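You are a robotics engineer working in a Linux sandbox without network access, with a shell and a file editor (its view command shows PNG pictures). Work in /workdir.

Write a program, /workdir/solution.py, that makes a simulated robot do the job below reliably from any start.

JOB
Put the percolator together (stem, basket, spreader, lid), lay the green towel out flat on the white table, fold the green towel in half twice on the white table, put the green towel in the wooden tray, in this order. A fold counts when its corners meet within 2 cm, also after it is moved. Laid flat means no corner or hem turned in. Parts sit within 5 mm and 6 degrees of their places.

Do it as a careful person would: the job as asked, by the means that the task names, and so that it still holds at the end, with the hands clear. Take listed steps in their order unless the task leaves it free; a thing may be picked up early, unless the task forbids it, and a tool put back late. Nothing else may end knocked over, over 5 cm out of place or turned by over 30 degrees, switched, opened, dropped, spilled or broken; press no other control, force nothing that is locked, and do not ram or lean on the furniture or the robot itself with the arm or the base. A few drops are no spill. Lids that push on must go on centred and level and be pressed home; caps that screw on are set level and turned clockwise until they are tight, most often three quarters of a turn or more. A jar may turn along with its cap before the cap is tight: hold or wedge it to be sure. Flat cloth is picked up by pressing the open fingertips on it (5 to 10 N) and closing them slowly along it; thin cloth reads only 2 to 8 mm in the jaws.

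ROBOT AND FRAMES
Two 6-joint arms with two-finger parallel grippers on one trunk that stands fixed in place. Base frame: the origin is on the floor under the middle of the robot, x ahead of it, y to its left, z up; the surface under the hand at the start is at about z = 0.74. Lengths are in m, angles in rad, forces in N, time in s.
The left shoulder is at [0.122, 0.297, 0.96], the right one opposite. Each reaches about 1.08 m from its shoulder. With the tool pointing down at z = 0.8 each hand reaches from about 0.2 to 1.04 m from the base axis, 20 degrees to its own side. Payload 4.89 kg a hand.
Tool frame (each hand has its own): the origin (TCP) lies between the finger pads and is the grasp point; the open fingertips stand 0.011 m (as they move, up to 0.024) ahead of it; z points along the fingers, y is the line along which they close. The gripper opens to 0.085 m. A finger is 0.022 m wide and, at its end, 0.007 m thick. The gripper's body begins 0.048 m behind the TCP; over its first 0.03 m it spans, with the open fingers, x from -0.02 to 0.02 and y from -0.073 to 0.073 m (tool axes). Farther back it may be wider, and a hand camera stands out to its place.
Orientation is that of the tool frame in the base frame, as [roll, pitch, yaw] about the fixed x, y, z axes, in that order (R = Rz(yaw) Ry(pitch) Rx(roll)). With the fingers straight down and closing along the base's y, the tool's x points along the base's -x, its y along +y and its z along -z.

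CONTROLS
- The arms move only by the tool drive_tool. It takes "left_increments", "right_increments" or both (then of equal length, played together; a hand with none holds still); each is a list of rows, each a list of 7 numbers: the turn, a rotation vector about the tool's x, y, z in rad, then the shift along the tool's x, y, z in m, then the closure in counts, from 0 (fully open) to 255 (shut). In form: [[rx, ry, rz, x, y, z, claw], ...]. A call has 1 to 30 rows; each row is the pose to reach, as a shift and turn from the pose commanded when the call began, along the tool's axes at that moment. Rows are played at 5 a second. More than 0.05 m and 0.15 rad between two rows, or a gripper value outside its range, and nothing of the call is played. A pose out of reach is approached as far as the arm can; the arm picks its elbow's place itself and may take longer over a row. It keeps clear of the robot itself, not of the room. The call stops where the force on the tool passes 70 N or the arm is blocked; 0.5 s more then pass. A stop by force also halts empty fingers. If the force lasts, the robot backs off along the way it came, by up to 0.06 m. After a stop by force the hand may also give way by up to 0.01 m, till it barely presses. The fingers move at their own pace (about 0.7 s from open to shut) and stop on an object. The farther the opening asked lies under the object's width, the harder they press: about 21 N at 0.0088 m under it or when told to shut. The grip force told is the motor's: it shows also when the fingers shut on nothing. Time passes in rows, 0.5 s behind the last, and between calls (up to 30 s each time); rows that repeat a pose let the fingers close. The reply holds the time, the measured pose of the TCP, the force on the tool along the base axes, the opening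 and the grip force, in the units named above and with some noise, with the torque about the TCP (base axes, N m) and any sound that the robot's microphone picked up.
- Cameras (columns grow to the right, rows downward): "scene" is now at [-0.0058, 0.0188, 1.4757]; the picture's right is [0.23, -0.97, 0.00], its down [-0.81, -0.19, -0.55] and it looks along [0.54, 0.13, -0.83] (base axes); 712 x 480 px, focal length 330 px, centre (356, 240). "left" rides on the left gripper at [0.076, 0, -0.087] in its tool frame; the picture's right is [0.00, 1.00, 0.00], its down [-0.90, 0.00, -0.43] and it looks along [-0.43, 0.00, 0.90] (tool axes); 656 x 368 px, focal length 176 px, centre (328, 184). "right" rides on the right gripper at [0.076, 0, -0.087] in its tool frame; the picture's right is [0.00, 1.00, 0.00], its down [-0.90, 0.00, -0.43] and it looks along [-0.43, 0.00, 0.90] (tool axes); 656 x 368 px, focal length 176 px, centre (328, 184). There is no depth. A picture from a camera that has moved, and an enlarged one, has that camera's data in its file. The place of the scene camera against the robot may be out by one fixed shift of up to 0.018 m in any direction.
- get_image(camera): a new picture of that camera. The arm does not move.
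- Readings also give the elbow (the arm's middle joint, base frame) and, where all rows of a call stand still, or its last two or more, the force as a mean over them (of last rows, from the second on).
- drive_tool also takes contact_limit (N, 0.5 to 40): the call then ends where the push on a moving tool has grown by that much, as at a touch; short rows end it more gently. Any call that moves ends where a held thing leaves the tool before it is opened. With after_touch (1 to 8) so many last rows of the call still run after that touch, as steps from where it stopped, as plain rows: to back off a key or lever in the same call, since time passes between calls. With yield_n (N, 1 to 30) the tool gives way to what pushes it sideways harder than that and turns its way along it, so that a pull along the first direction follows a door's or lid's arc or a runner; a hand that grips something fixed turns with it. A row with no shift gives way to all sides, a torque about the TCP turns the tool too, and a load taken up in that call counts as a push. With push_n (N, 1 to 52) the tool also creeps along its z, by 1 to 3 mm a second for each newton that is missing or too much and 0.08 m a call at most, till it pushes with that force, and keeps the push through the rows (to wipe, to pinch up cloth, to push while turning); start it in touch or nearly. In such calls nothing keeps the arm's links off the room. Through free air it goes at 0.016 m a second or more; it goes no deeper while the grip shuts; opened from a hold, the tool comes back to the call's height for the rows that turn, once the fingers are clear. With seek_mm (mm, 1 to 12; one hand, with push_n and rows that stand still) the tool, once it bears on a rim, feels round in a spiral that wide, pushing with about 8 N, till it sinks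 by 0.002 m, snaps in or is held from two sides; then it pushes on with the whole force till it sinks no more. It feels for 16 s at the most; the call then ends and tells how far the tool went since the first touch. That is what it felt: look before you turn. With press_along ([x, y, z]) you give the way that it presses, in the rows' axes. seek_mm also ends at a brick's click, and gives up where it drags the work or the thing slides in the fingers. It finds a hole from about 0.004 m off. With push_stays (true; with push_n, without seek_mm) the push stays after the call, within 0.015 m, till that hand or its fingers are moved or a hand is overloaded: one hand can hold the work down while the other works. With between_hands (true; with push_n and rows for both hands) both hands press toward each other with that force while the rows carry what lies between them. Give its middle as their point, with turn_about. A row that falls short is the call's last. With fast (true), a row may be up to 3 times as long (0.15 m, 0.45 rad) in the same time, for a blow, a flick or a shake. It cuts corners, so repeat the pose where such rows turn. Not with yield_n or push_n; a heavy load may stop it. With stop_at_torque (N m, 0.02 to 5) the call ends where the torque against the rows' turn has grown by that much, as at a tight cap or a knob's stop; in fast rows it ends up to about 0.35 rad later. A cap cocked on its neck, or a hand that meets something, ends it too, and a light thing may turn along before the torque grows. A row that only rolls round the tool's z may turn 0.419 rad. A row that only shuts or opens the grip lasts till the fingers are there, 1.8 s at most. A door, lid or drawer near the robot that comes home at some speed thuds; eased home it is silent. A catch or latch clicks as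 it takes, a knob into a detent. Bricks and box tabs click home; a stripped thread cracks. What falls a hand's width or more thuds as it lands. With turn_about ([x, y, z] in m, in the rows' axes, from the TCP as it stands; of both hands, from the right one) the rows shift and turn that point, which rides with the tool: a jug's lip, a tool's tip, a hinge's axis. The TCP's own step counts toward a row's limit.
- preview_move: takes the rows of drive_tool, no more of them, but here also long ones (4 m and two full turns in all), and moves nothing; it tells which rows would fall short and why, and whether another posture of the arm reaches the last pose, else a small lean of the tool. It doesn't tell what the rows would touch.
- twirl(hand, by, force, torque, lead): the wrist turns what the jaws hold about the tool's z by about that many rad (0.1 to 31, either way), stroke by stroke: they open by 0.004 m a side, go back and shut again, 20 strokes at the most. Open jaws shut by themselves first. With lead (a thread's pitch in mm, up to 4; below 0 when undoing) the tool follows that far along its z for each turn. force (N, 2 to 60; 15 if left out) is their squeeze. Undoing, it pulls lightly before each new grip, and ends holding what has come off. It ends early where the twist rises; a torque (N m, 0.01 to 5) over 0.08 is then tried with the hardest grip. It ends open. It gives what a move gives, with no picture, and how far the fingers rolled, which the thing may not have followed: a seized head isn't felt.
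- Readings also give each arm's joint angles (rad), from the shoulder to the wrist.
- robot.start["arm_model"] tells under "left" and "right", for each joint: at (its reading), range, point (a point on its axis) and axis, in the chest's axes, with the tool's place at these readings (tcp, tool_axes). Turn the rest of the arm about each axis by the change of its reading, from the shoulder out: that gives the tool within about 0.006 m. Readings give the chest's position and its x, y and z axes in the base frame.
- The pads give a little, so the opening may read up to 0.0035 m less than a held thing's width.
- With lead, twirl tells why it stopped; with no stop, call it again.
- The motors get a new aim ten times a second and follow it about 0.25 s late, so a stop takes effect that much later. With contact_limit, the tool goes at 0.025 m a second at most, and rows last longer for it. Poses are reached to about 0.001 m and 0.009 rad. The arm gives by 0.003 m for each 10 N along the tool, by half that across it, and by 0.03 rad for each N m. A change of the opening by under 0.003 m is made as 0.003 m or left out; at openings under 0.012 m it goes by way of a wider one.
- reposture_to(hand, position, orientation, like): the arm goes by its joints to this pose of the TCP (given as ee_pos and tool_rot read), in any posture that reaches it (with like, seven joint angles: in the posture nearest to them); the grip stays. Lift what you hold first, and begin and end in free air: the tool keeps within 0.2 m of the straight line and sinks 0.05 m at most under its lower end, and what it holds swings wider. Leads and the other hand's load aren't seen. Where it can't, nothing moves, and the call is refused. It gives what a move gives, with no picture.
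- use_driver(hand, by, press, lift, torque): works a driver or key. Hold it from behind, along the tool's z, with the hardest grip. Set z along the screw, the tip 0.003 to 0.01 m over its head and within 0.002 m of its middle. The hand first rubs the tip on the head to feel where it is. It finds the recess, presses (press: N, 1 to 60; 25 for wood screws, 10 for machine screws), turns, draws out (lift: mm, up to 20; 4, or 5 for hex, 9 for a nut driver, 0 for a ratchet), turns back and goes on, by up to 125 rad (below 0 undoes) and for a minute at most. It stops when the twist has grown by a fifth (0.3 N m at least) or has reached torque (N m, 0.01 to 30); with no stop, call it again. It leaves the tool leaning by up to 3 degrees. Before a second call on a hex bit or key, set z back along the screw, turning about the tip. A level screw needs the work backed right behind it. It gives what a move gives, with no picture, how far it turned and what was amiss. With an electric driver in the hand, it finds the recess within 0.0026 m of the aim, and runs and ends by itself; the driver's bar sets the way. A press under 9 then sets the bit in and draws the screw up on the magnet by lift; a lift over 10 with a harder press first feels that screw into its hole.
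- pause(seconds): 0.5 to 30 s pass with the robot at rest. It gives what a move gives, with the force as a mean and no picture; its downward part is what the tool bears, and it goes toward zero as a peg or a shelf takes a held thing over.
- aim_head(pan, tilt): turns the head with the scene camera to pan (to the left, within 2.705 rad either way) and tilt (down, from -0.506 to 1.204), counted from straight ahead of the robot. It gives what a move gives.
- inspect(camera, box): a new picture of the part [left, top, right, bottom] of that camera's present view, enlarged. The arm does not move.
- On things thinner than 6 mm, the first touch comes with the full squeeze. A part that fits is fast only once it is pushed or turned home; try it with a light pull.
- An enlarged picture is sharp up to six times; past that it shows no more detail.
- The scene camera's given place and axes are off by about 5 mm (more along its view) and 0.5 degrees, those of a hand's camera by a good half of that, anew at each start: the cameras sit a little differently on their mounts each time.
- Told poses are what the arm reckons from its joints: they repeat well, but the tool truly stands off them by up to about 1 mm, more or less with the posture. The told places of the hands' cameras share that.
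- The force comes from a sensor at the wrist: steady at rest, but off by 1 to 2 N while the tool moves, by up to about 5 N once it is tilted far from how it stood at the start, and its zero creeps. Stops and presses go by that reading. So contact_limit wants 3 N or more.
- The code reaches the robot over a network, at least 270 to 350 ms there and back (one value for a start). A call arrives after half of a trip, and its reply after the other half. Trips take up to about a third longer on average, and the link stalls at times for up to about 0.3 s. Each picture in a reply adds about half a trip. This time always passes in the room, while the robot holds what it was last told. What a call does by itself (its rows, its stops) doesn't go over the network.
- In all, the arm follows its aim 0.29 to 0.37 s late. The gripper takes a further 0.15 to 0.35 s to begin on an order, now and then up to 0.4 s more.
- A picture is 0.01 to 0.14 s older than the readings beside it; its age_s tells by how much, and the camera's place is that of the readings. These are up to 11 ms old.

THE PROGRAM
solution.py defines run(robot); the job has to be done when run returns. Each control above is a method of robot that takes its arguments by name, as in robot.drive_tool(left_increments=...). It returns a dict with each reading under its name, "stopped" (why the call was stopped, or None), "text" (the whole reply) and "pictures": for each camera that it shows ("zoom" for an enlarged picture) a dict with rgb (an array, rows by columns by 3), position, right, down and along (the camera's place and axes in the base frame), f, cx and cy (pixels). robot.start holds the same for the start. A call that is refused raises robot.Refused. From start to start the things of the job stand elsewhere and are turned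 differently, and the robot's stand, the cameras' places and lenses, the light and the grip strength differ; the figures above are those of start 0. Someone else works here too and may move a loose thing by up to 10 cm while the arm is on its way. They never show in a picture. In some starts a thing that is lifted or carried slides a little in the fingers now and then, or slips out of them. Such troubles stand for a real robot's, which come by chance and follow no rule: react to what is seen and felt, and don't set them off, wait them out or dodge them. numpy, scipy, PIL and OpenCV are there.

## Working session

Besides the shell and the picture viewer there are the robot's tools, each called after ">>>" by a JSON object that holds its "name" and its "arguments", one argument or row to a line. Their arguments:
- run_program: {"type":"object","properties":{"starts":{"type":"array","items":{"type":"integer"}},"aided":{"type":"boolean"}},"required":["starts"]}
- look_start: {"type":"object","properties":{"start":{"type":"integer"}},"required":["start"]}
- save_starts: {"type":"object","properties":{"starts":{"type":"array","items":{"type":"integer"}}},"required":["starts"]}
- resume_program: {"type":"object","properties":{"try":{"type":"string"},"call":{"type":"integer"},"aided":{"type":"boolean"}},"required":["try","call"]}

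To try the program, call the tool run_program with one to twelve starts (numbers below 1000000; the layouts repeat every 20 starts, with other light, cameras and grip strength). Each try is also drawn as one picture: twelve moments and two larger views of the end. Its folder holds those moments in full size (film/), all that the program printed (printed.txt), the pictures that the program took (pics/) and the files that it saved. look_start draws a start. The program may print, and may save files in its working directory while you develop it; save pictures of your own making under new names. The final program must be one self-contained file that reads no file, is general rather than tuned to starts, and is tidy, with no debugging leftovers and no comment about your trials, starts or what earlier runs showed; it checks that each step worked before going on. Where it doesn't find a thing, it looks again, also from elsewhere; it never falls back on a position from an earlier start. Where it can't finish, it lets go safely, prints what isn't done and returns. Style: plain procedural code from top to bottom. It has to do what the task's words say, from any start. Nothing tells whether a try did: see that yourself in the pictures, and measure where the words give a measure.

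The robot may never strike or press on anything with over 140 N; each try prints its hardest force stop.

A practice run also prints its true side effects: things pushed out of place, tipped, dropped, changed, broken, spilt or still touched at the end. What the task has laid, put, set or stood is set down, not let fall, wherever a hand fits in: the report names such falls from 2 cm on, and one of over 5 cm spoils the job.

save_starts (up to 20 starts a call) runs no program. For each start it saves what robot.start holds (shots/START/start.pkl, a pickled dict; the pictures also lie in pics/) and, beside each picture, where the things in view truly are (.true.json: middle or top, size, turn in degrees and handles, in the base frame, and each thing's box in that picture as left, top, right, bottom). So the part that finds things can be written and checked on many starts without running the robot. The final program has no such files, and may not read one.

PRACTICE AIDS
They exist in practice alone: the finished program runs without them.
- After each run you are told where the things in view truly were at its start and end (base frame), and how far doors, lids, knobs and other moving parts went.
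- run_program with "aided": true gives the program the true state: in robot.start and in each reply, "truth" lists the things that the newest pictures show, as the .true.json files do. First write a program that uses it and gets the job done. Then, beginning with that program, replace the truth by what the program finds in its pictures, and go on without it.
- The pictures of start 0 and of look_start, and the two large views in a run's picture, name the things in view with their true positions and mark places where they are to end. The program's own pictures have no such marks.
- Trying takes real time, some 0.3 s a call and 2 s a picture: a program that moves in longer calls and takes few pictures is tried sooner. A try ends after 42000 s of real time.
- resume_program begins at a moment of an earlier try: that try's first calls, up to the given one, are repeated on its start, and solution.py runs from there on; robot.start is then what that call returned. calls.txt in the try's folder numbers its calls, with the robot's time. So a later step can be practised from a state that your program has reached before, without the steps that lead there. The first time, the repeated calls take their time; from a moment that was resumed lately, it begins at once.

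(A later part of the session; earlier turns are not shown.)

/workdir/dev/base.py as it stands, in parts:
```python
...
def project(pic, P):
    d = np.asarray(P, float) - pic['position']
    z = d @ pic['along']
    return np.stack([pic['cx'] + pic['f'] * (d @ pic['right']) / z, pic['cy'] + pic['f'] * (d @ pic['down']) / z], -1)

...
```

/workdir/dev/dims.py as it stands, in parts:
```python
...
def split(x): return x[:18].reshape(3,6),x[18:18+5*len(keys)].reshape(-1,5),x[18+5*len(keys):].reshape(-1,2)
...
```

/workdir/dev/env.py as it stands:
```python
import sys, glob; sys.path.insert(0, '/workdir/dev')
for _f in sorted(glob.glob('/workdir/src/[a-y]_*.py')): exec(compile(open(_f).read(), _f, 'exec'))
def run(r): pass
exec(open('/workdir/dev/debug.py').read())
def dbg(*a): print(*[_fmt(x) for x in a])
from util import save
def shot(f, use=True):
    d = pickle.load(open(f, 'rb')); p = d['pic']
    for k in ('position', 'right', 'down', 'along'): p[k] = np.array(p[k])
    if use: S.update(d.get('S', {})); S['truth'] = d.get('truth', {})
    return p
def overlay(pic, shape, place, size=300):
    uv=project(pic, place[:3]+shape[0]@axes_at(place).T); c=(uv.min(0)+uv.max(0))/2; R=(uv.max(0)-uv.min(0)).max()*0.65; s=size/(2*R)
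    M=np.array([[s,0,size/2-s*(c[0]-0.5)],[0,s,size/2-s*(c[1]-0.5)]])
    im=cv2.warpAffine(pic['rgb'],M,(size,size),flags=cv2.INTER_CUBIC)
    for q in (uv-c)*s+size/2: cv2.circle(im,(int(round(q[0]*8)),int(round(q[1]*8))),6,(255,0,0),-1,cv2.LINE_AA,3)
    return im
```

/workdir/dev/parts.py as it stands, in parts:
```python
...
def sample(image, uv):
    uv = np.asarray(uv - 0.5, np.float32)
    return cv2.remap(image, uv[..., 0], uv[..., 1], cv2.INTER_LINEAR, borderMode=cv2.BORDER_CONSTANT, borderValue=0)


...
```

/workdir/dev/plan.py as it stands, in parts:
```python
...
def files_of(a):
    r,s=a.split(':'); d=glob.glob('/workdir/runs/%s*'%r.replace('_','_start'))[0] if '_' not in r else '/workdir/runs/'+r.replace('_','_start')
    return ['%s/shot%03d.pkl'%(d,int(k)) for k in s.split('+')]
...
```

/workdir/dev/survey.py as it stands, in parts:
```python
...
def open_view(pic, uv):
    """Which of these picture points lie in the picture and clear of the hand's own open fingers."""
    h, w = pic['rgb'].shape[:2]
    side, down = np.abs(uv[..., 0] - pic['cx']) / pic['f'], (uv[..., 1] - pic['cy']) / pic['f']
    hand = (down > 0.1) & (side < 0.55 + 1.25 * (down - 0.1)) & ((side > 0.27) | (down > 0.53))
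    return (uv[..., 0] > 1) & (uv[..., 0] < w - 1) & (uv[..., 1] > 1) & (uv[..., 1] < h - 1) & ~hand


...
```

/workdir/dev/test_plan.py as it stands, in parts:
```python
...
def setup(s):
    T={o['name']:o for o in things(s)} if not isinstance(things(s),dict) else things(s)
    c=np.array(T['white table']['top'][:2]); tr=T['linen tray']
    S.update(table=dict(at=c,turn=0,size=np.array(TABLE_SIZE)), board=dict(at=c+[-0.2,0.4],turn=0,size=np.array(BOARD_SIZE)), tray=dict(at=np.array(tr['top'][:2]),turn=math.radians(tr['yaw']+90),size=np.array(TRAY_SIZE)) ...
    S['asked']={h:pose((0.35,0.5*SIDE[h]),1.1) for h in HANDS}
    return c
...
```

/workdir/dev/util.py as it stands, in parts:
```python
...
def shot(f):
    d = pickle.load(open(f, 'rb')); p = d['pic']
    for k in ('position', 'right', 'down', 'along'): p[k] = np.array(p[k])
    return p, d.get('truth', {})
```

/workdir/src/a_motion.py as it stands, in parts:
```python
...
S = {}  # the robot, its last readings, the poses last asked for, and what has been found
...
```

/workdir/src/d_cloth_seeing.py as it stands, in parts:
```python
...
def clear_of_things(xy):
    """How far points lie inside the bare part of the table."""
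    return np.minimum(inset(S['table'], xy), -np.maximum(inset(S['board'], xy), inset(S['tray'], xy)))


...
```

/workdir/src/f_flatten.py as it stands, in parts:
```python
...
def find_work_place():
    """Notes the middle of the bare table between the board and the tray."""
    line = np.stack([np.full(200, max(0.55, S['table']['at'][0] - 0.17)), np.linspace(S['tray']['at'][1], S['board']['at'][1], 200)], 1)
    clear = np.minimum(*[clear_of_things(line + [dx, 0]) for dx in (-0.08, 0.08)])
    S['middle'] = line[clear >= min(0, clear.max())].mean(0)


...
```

View /tmp/m.png

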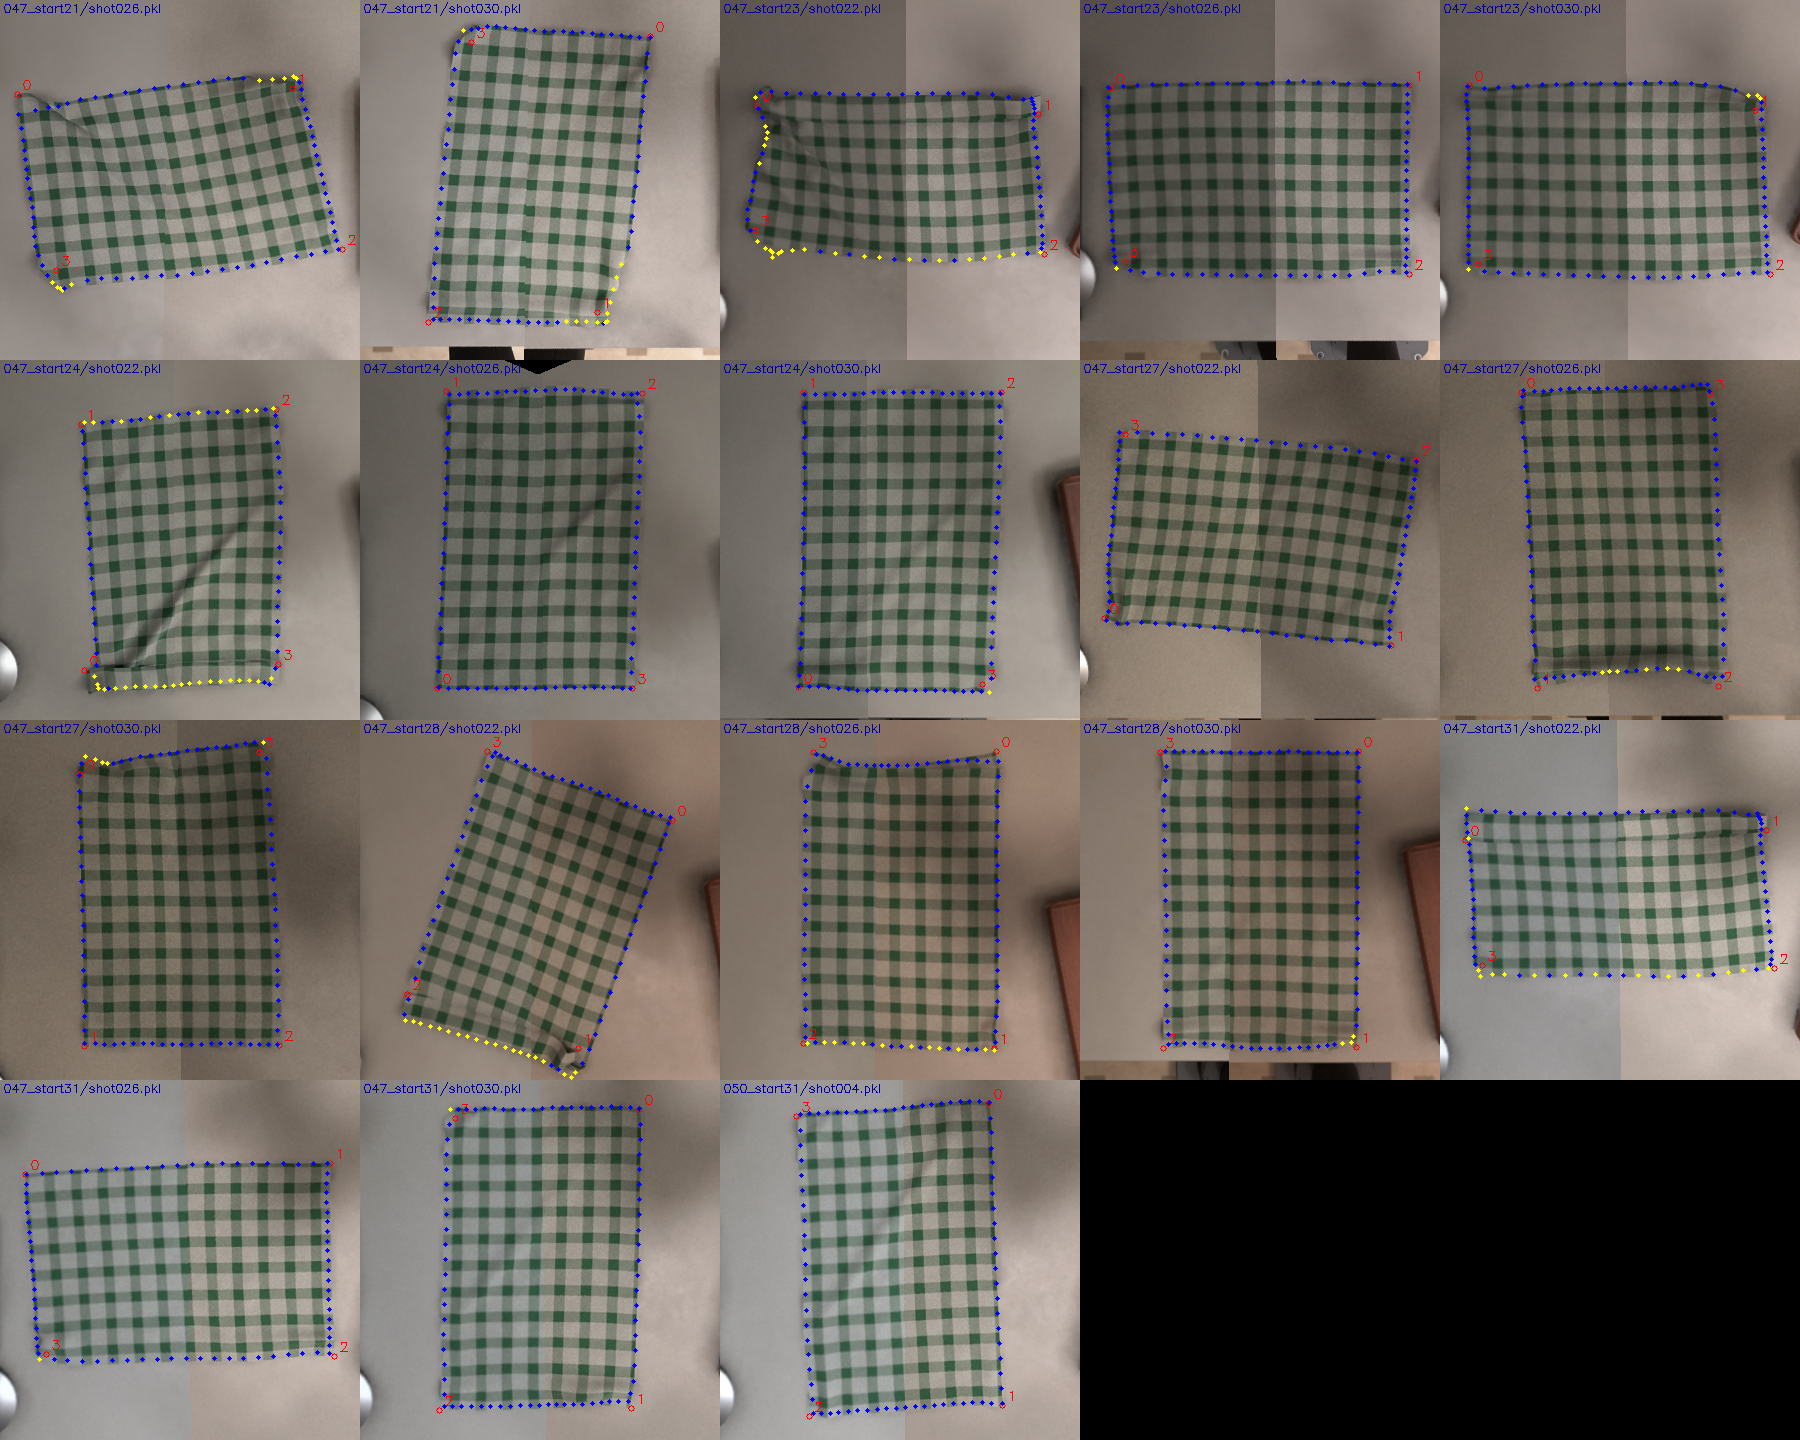

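```bash
cd /workdir && cat > /tmp/t.py <<'E'
exec(open('/workdir/dev/plan.py').read().split("if __name__")[0])
for a in ['050_31:4+5','047_24:26+27']:
    pics=[shot(f) for f in files_of(a)]
    C=np.array(S['truth']['green towel']['own_corners'])[:,:2]
    s,t=np.meshgrid(np.arange(-20,471)/450,np.arange(-20,321)/300,indexing='ij'); s=s[...,None]; t=t[...,None]
    P=(1-s)*(1-t)*C[0]+s*(1-t)*C[1]+s*t*C[2]+(1-s)*t*C[3]
    out=0; sl=np.inf
    for p in pics:
        uv=project(p,np.dstack([P,np.full(P.shape[:2],0.7415)])); rgb=sample(cv2.GaussianBlur(p['rgb'].astype(np.float32),(0,0),0.5),uv)
        r,g,b=np.log(rgb+6).transpose(2,0,1); h=1.6*g-r-0.6*b
        d=np.where(open_view(p,uv),np.linalg.norm(P-p['position'][:2],axis=2),np.inf); h=h-np.percentile(h[np.isfinite(d)],15)
        out=np.where(d<sl,h,out); sl=np.minimum(d,sl)
    for name,prof in (('long',out[:,25:65].mean(1)),('long',out[:,275:315].mean(1)),('short',out[25:65].mean(0)),('short',out[425:465].mean(0))):
        th=(np.percentile(prof[25:-25],15)+np.percentile(prof[25:-25],85))/2
        e=np.flatnonzero(np.diff((prof>th)*1))-19.5
        print(a,name,e)
E
python3 /tmp/t.py
```

```text
050_31:4+5 long [ -4.5  -0.5  24.5  39.5  64.5  79.5 103.5 118.5 143.5 157.5 183.5 197.5 222.5 237.5 262.5 277.5 301.5 316.5 341.5 355.5 380.5 395.5 420.5 434.5]
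050_31:4+5 long [ -2.5   0.5  25.5  39.5  65.5  79.5 104.5 118.5 144.5 158.5 184.5 198.5 223.5 237.5 263.5 277.5 303.5 317.5 343.5 357.5 383.5 397.5 424.5 436.5]
050_31:4+5 short [ -1.5   2.5  27.5  43.5  68.5  82.5 107.5 123.5 147.5 162.5 189.5 204.5 230.5 245.5 271.5 285.5]
050_31:4+5 short [  1.5   6.5  30.5  46.5  71.5  87.5 112.5 127.5 151.5 166.5 192.5 207.5 233.5 247.5 272.5 284.5]
047_24:26+27 long [ -0.5   4.5  28.5  43.5  68.5  83.5 107.5 123.5 148.5 162.5 187.5 202.5 227.5 242.5 268.5 283.5 308.5 323.5 349.5 362.5 387.5 402.5]
047_24:26+27 long [  1.5   5.5  30.5  44.5  70.5  85.5 109.5 124.5 150.5 164.5 190.5 205.5 230.5 246.5 271.5 286.5 312.5 327.5 352.5 367.5 391.5 407.5]
047_24:26+27 short [  0.5   5.5  30.5  45.5  70.5  85.5 110.5 125.5 150.5 166.5 192.5 207.5 232.5 247.5 272.5 287.5]
047_24:26+27 short [  2.5   6.5  32.5  47.5  72.5  88.5 111.5 127.5 151.5 168.5 192.5 207.5 232.5 247.5 273.5 287.5]
```

```bash
cd /workdir && cat dev/layouts.py dev/test_plan.py | head -50; cat dev/t13.py dev/t14.py dev/t15.py dev/t16.py
```

```text
import json,glob,numpy as np
def things(s):
    d={}
    for f in sorted(glob.glob(f'/workdir/shots/{s}/pics/*.true.json')):
        t=json.load(open(f)); t=t['things'] if isinstance(t,dict) else t
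        d.update({o['name']:o for o in t})
    return d
if __name__=='__main__':
  for s in range(20):
    d=things(s)
    T=d['white table']; W=d.get('wooden tray') or d.get('linen tray')
    tc=T.get('centre') or T.get('top')
    if W is None: print(s,tc,'no tray seen'); continue
    c=np.array((W.get('centre') or W.get('top'))[:2]); a=np.radians(W['yaw']+90)
    u=np.array([np.cos(a),np.sin(a)]); v=np.array([-u[1],u[0]])
    L=c-0.11*u+0.06*v; R=c+0.06*u+0.06*v
    print(s, 'table',tc[:2],'tray',c,round(np.degrees(a)),'left %.2f right %.2f'%(np.linalg.norm(L-[0.06,0.42]),np.linalg.norm(R-[0.06,-0.42])), 'pot', d.get('percolator pot',{}).get('centre'), 'towel', d.get('green towel',{}).get('centre'))
exec(open('/workdir/dev/env.py').read())
from layouts import things
def setup(s):
    T={o['name']:o for o in things(s)} if not isinstance(things(s),dict) else things(s)
    c=np.array(T['white table']['top'][:2]); tr=T['linen tray']
    S.update(table=dict(at=c,turn=0,size=np.array(TABLE_SIZE)), board=dict(at=c+[-0.2,0.4],turn=0,size=np.array(BOARD_SIZE)), tray=dict(at=np.array(tr['top'][:2]),turn=math.radians(tr['yaw']+90),size=np.array(TRAY_SIZE)), pot=np.array([*(c+[-0.14,0.34]),0.749,0,0,0]), assembled=True)
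    S['asked']={h:pose((0.35,0.5*SIDE[h]),1.1) for h in HANDS}
    return c
if __name__=='__main__':
  for s in (8,3,11,1,7,6,0,9):
    c=setup(s); out=[]
    mid=np.array([c[0]-0.15,c[1]+0.02])
    for span,length,width in ((SHORT-0.022,LONG-0.032,SHORT),(LONG-0.022,SHORT-0.032,LONG)):
        for way in (0,np.pi):
            sg=1 if way==0 else -1
            hold={'way':way,'middle':mid,'hands':{'left':(sg*span/2,-QUARTER-way),'right':(-sg*span/2,QUARTER-way)}}
            t0=time.time()
            cost,keys,end,w=plan_lay([hold],length,width,lambda m,w:0.5*np.linalg.norm(m-mid,axis=1))
            out.append('c%.2f way%4d end(%.2f %.2f) m%.3f lean%.1f %.0fs'%(cost,math.degrees(w),*end,min(margin(k) for k in keys),max(np.hypot(*q[4:]) for k in keys for q in k.values()),time.time()-t0))
    print(s,c,' | '.join(out))
def run(robot):
    init(robot)
    C = towel('start', 'left')[:, :2]
    q = pose(C[1] + [0.014, 0.014], 0.85, 0.8)
    move({'right': q}, claw=counts(0.01))
    move({'right': at_height(q, TABLE + 0.024 + 0.0005)}, step=0.03, hold=2)
    move({'right': q})
    C = towel('pressed', 'right')[:, :2]
    v = unit(C[3] + C[2] - C[0] - C[1])
    ang, c, d = math.atan2(v[1], v[0]), C.mean(0), 0.225
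    lay([pair(c, 0.86, ang, d)])
    pinch(pair(c, 0.86, ang, d), w=0.045, force=7, n=6)
    towel('pinched', 'left')
    lay([pair(c, 0.88, ang, d), pair(c, 1.0, ang, d)], step=0.03, hold=2)
    state('hang', *HANDS)
    towel('hang', 'scene', [260, 110, 460, 280])
    c2, a2 = np.array([0.56, 0.2]), math.pi
    lay([pair(c + (c2 - c) * t, 1.0, ang + (a2 - ang) * t, d) for t in (0.25, 0.5, 0.75, 1)], step=0.03, turn=0.1, hold=3)
    towel('turned', 'scene', [260, 110, 460, 280])
    n = perp(heading(a2))
    lay([pair(c2 + n * s, z, a2, d) for s, z in [(0.015, 0.965), (0.14, 0.83), (0.20, 0.785), (0.24, 0.772)]], step=0.025, hold=1)
    gaps(towel('laid', 'scene', [260, 130, 460, 300]))
    open_out({h: n for h in HANDS}, 0.03)
    move({'left': pose((0.45, 0.3), 1.0, -math.pi / 2)})
    move({'right': pose((0.56, 0.0), 0.95, math.pi / 2)}, claw=0)
    gaps(towel('end', 'right'))
    robot.pause(seconds=0.5)
def run(robot):
    init(robot)
    c2, a2, d = np.array([0.55, 0.29]), math.pi, 0.225
    lay([pair(c2, 0.99, a2, d, 0.0)], step=0.03, hold=2)
    n = perp(heading(a2))
    lay([pair(c2 + n * s, z, a2, d) for s, z in [(0.02, 0.972), (0.08, 0.955), (0.14, 0.925)]], step=0.02)
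    gaps(towel('brush', 'scene', [260, 130, 460, 300]))
    lay([pair(c2 + n * s, z, a2, d) for s, z in [(0.22, 0.86), (0.29, 0.80), (0.33, 0.772)]], step=0.03, hold=1)
    gaps(towel('laid', 'scene', [260, 130, 460, 300]))
    open_out({h: n for h in HANDS}, 0.03)
    move({'left': pose((0.45, 0.3), 1.0, -math.pi / 2)})
    move({'right': pose((0.56, 0.03), 0.95, math.pi / 2)}, claw=0)
    gaps(towel('end', 'right'))
    robot.pause(seconds=0.5)
def run(robot):
    init(robot)
    C = towel('start', 'right')[:, :2]
    u = unit(C[0] + C[1] - C[2] - C[3])
    v = perp(u)
    ang, c, d = math.atan2(v[1], v[0]), C.mean(0) - 0.11 * v, 0.16
    move({'right': pair(c, 0.86, ang, d)['right']})
    move({'left': pair(c, 0.86, ang, d)['left']})
    pinch(pair(c, 0.86, ang, d), w=0.07, force=8, n=9)
    towel('pinched', 'left')
    lay([pair(c, 0.82, ang, d), pair(c + 0.03 * u, 0.88, ang, d), pair(c + 0.08 * u, 0.92, ang, d)], step=0.03, hold=2)
    state('hang', *HANDS)
    gaps(towel('hang', 'scene', [260, 110, 460, 280]))
    lay([pair(c + 0.08 * u - s * u, z, ang, d) for s, z in [(0.02, 0.89), (0.07, 0.865), (0.13, 0.82), (0.18, 0.785), (0.20, 0.776)]], step=0.03, hold=1)
    gaps(towel('laid', 'scene', [260, 130, 460, 300]))
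    move({h: here(h) for h in HANDS}, claw=counts(0.03), hold=2)
    move({h: [shifted(here(h), *(-0.02 * u), 0.03), shifted(here(h), *(-0.02 * u), 0.1)] for h in HANDS}, step=0.02)
    move({'left': pose((0.45, 0.3), 0.86, -math.pi / 2, (0, -0.4))}, claw=0)
    move({'right': pose((0.5, 0.0), 0.9, math.pi / 2)}, claw=0)
    gaps(towel('end', 'right'))
    towel('end', 'left', [228, 120, 428, 232])
    robot.pause(seconds=0.5)
def run(robot):
    init(robot)
    h = 'right'
    u = np.array([1.0, 0.0])
    spine = np.array([0.402, 0.057])
    w = 0.06
    move({'left': pose((0.42, 0.35), 0.9, -math.pi / 2)})
    q = pose(spine + 0.017 * u, 0.86, -math.pi / 2, 0.06 * u)
    move({h: q})
    pinch({h: q}, w=w, force=8, n=7)
    gaps(towel('pinched', 'right'))
    P = here(h)
    t, a = np.array([0.554, -0.25]), math.radians(17)
    n = perp(heading(a))
    c0, c1 = P[:2] + 0.045 * u, t + 0.22 * n
    keys = [pose(c0 + (c1 - c0) * k - 0.045 * heading((a + math.pi / 2) * k), 0.775, -math.pi / 2 + (a + math.pi / 2) * k) for k in np.linspace(0, 1, 7)]
    move({h: keys}, step=0.03, turn=0.1)
    state('turned', h)
    gaps(towel('turned', 'scene', [330, 140, 560, 300]))
    move({h: [pose(t + n * s, z, a) for s, z in [(0.16, 0.83), (0.10, 0.835), (0.05, 0.825)]]}, step=0.025)
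    gaps(towel('rim', 'scene', [380, 160, 600, 300]))
    move({h: [pose(t + n * s, z, a) for s, z in [(0.0, 0.805), (-0.055, 0.785)]]}, step=0.025)
    gaps(towel('laid', 'scene', [400, 160, 600, 300]))
    move({h: here(h)}, claw=counts(0.035), hold=2)
    move({h: shifted(here(h), dz=0.12)}, step=0.02)
    move({h: pose(t, 0.92, 0)}, claw=0)
    gaps(towel('end', 'right'))
    robot.pause(seconds=0.5)
```

```bash
cd /workdir && cat > /tmp/t.py <<'E'
exec(open('/workdir/dev/test_plan.py').read().split("if __name__")[0])
for s in range(20):
    try: c=setup(s)
    except KeyError: print(s,'no tray'); continue
    find_work_place(); o=[]
    for x in (0.5,0.6,0.7,0.76,0.82):
        g=np.stack([np.full(200,x),np.linspace(-0.15,0.3,200)],1); cl=clear_of_things(g); o.append('%.2f:%.3f@%.2f'%(x,cl.max(),g[cl.argmax(),1]))
    print(s,c,S['tray']['at'],round(math.degrees(S['tray']['turn'])),'mid',S['middle'],*o)
E
python3 /tmp/t.py
```

```text
0 [0.675 0.145] [ 0.554 -0.25 ] 17 mid [0.55   0.1555] 0.50:0.235@0.10 0.60:0.262@0.16 0.70:0.248@0.17 0.76:0.239@0.18 0.82:0.232@0.19
1 [ 0.675 -0.005] [ 0.532 -0.443] 0 mid [ 0.55   -0.0303] 0.50:0.235@-0.09 0.60:0.300@-0.03 0.70:0.300@-0.03 0.76:0.300@-0.03 0.82:0.265@-0.06
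2 [0.675 0.095] [ 0.498 -0.316] 6 mid [0.55   0.0915] 0.50:0.235@0.04 0.60:0.280@0.09 0.70:0.274@0.09 0.76:0.271@0.10 0.82:0.265@0.10
3 [0.775 0.195] [ 0.643 -0.222] -26 mid [0.605  0.1762] 0.50:0.135@0.12 0.60:0.235@0.19 0.70:0.281@0.19 0.76:0.294@0.18 0.82:0.308@0.16
4 [0.775 0.045] [ 0.597 -0.373] 11 mid [0.605  0.0401] 0.50:0.135@-0.14 0.60:0.235@-0.02 0.70:0.276@0.04 0.76:0.271@0.05 0.82:0.264@0.06
5 [0.725 0.095] [ 0.601 -0.329] 8 mid [0.555  0.0789] 0.50:0.185@-0.04 0.60:0.285@0.07 0.70:0.284@0.09 0.76:0.280@0.09 0.82:0.276@0.09
6 [0.725 0.145] [ 0.528 -0.253] -25 mid [0.555 0.158] 0.50:0.185@0.09 0.60:0.276@0.14 0.70:0.299@0.12 0.76:0.312@0.11 0.82:0.315@0.08
7 [0.675 0.145] [ 0.503 -0.29 ] 7 mid [0.55   0.1296] 0.50:0.235@0.06 0.60:0.291@0.13 0.70:0.285@0.13 0.76:0.281@0.14 0.82:0.265@0.13
8 [0.825 0.195] [ 0.609 -0.187] 11 mid [0.655  0.2119] 0.50:0.085@-0.01 0.60:0.185@0.11 0.70:0.259@0.21 0.76:0.254@0.22 0.82:0.248@0.22
9 [0.775 0.045] [ 0.638 -0.388] -1 mid [0.605  0.0243] 0.50:0.135@-0.14 0.60:0.235@-0.04 0.70:0.298@0.02 0.76:0.298@0.02 0.82:0.298@0.02
10 [0.775 0.095] [ 0.68  -0.302] -24 mid [0.605  0.0945] 0.50:0.135@-0.01 0.60:0.235@0.11 0.70:0.266@0.10 0.76:0.278@0.09 0.82:0.292@0.08
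11 [0.625 0.045] [ 0.472 -0.373] -15 mid [0.55   0.0319] 0.50:0.285@0.03 0.60:0.300@0.02 0.70:0.313@0.01 0.76:0.275@-0.05 0.82:0.215@-0.13
12 [0.675 0.045] [ 0.484 -0.352] -7 mid [0.55   0.0405] 0.50:0.235@-0.00 0.60:0.285@0.04 0.70:0.291@0.03 0.76:0.294@0.02 0.82:0.265@-0.01
13 [0.725 0.145] [ 0.586 -0.297] 12 mid [0.555 0.124] 0.50:0.185@-0.01 0.60:0.285@0.11 0.70:0.285@0.13 0.76:0.278@0.14 0.82:0.272@0.15
14 [ 0.725 -0.005] [ 0.588 -0.411] 13 mid [ 0.555 -0.006] 0.50:0.185@-0.13 0.60:0.278@-0.01 0.70:0.266@0.00 0.76:0.259@0.01 0.82:0.253@0.02
15 [0.725 0.045] [ 0.596 -0.358] 26 mid [0.555  0.0536] 0.50:0.185@-0.07 0.60:0.260@0.06 0.70:0.237@0.08 0.76:0.224@0.10 0.82:0.242@0.08
16 [0.725 0.095] [ 0.625 -0.33 ] -11 mid [0.555  0.0763] 0.50:0.185@-0.00 0.60:0.285@0.08 0.70:0.296@0.07 0.76:0.303@0.07 0.82:0.308@0.06
17 [0.725 0.095] [ 0.61  -0.348] 21 mid [0.555  0.0756] 0.50:0.185@-0.07 0.60:0.285@0.08 0.70:0.271@0.10 0.76:0.260@0.11 0.82:0.249@0.12
18 [ 0.725 -0.005] [ 0.627 -0.396] 15 mid [ 0.555  -0.0045] 0.50:0.185@-0.12 0.60:0.273@-0.00 0.70:0.259@0.01 0.76:0.252@0.02 0.82:0.244@0.03
19 [ 0.725 -0.005] [ 0.577 -0.395] -12 mid [0.555 0.006] 0.50:0.185@-0.07 0.60:0.273@-0.01 0.70:0.284@-0.01 0.76:0.291@-0.02 0.82:0.297@-0.03
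```

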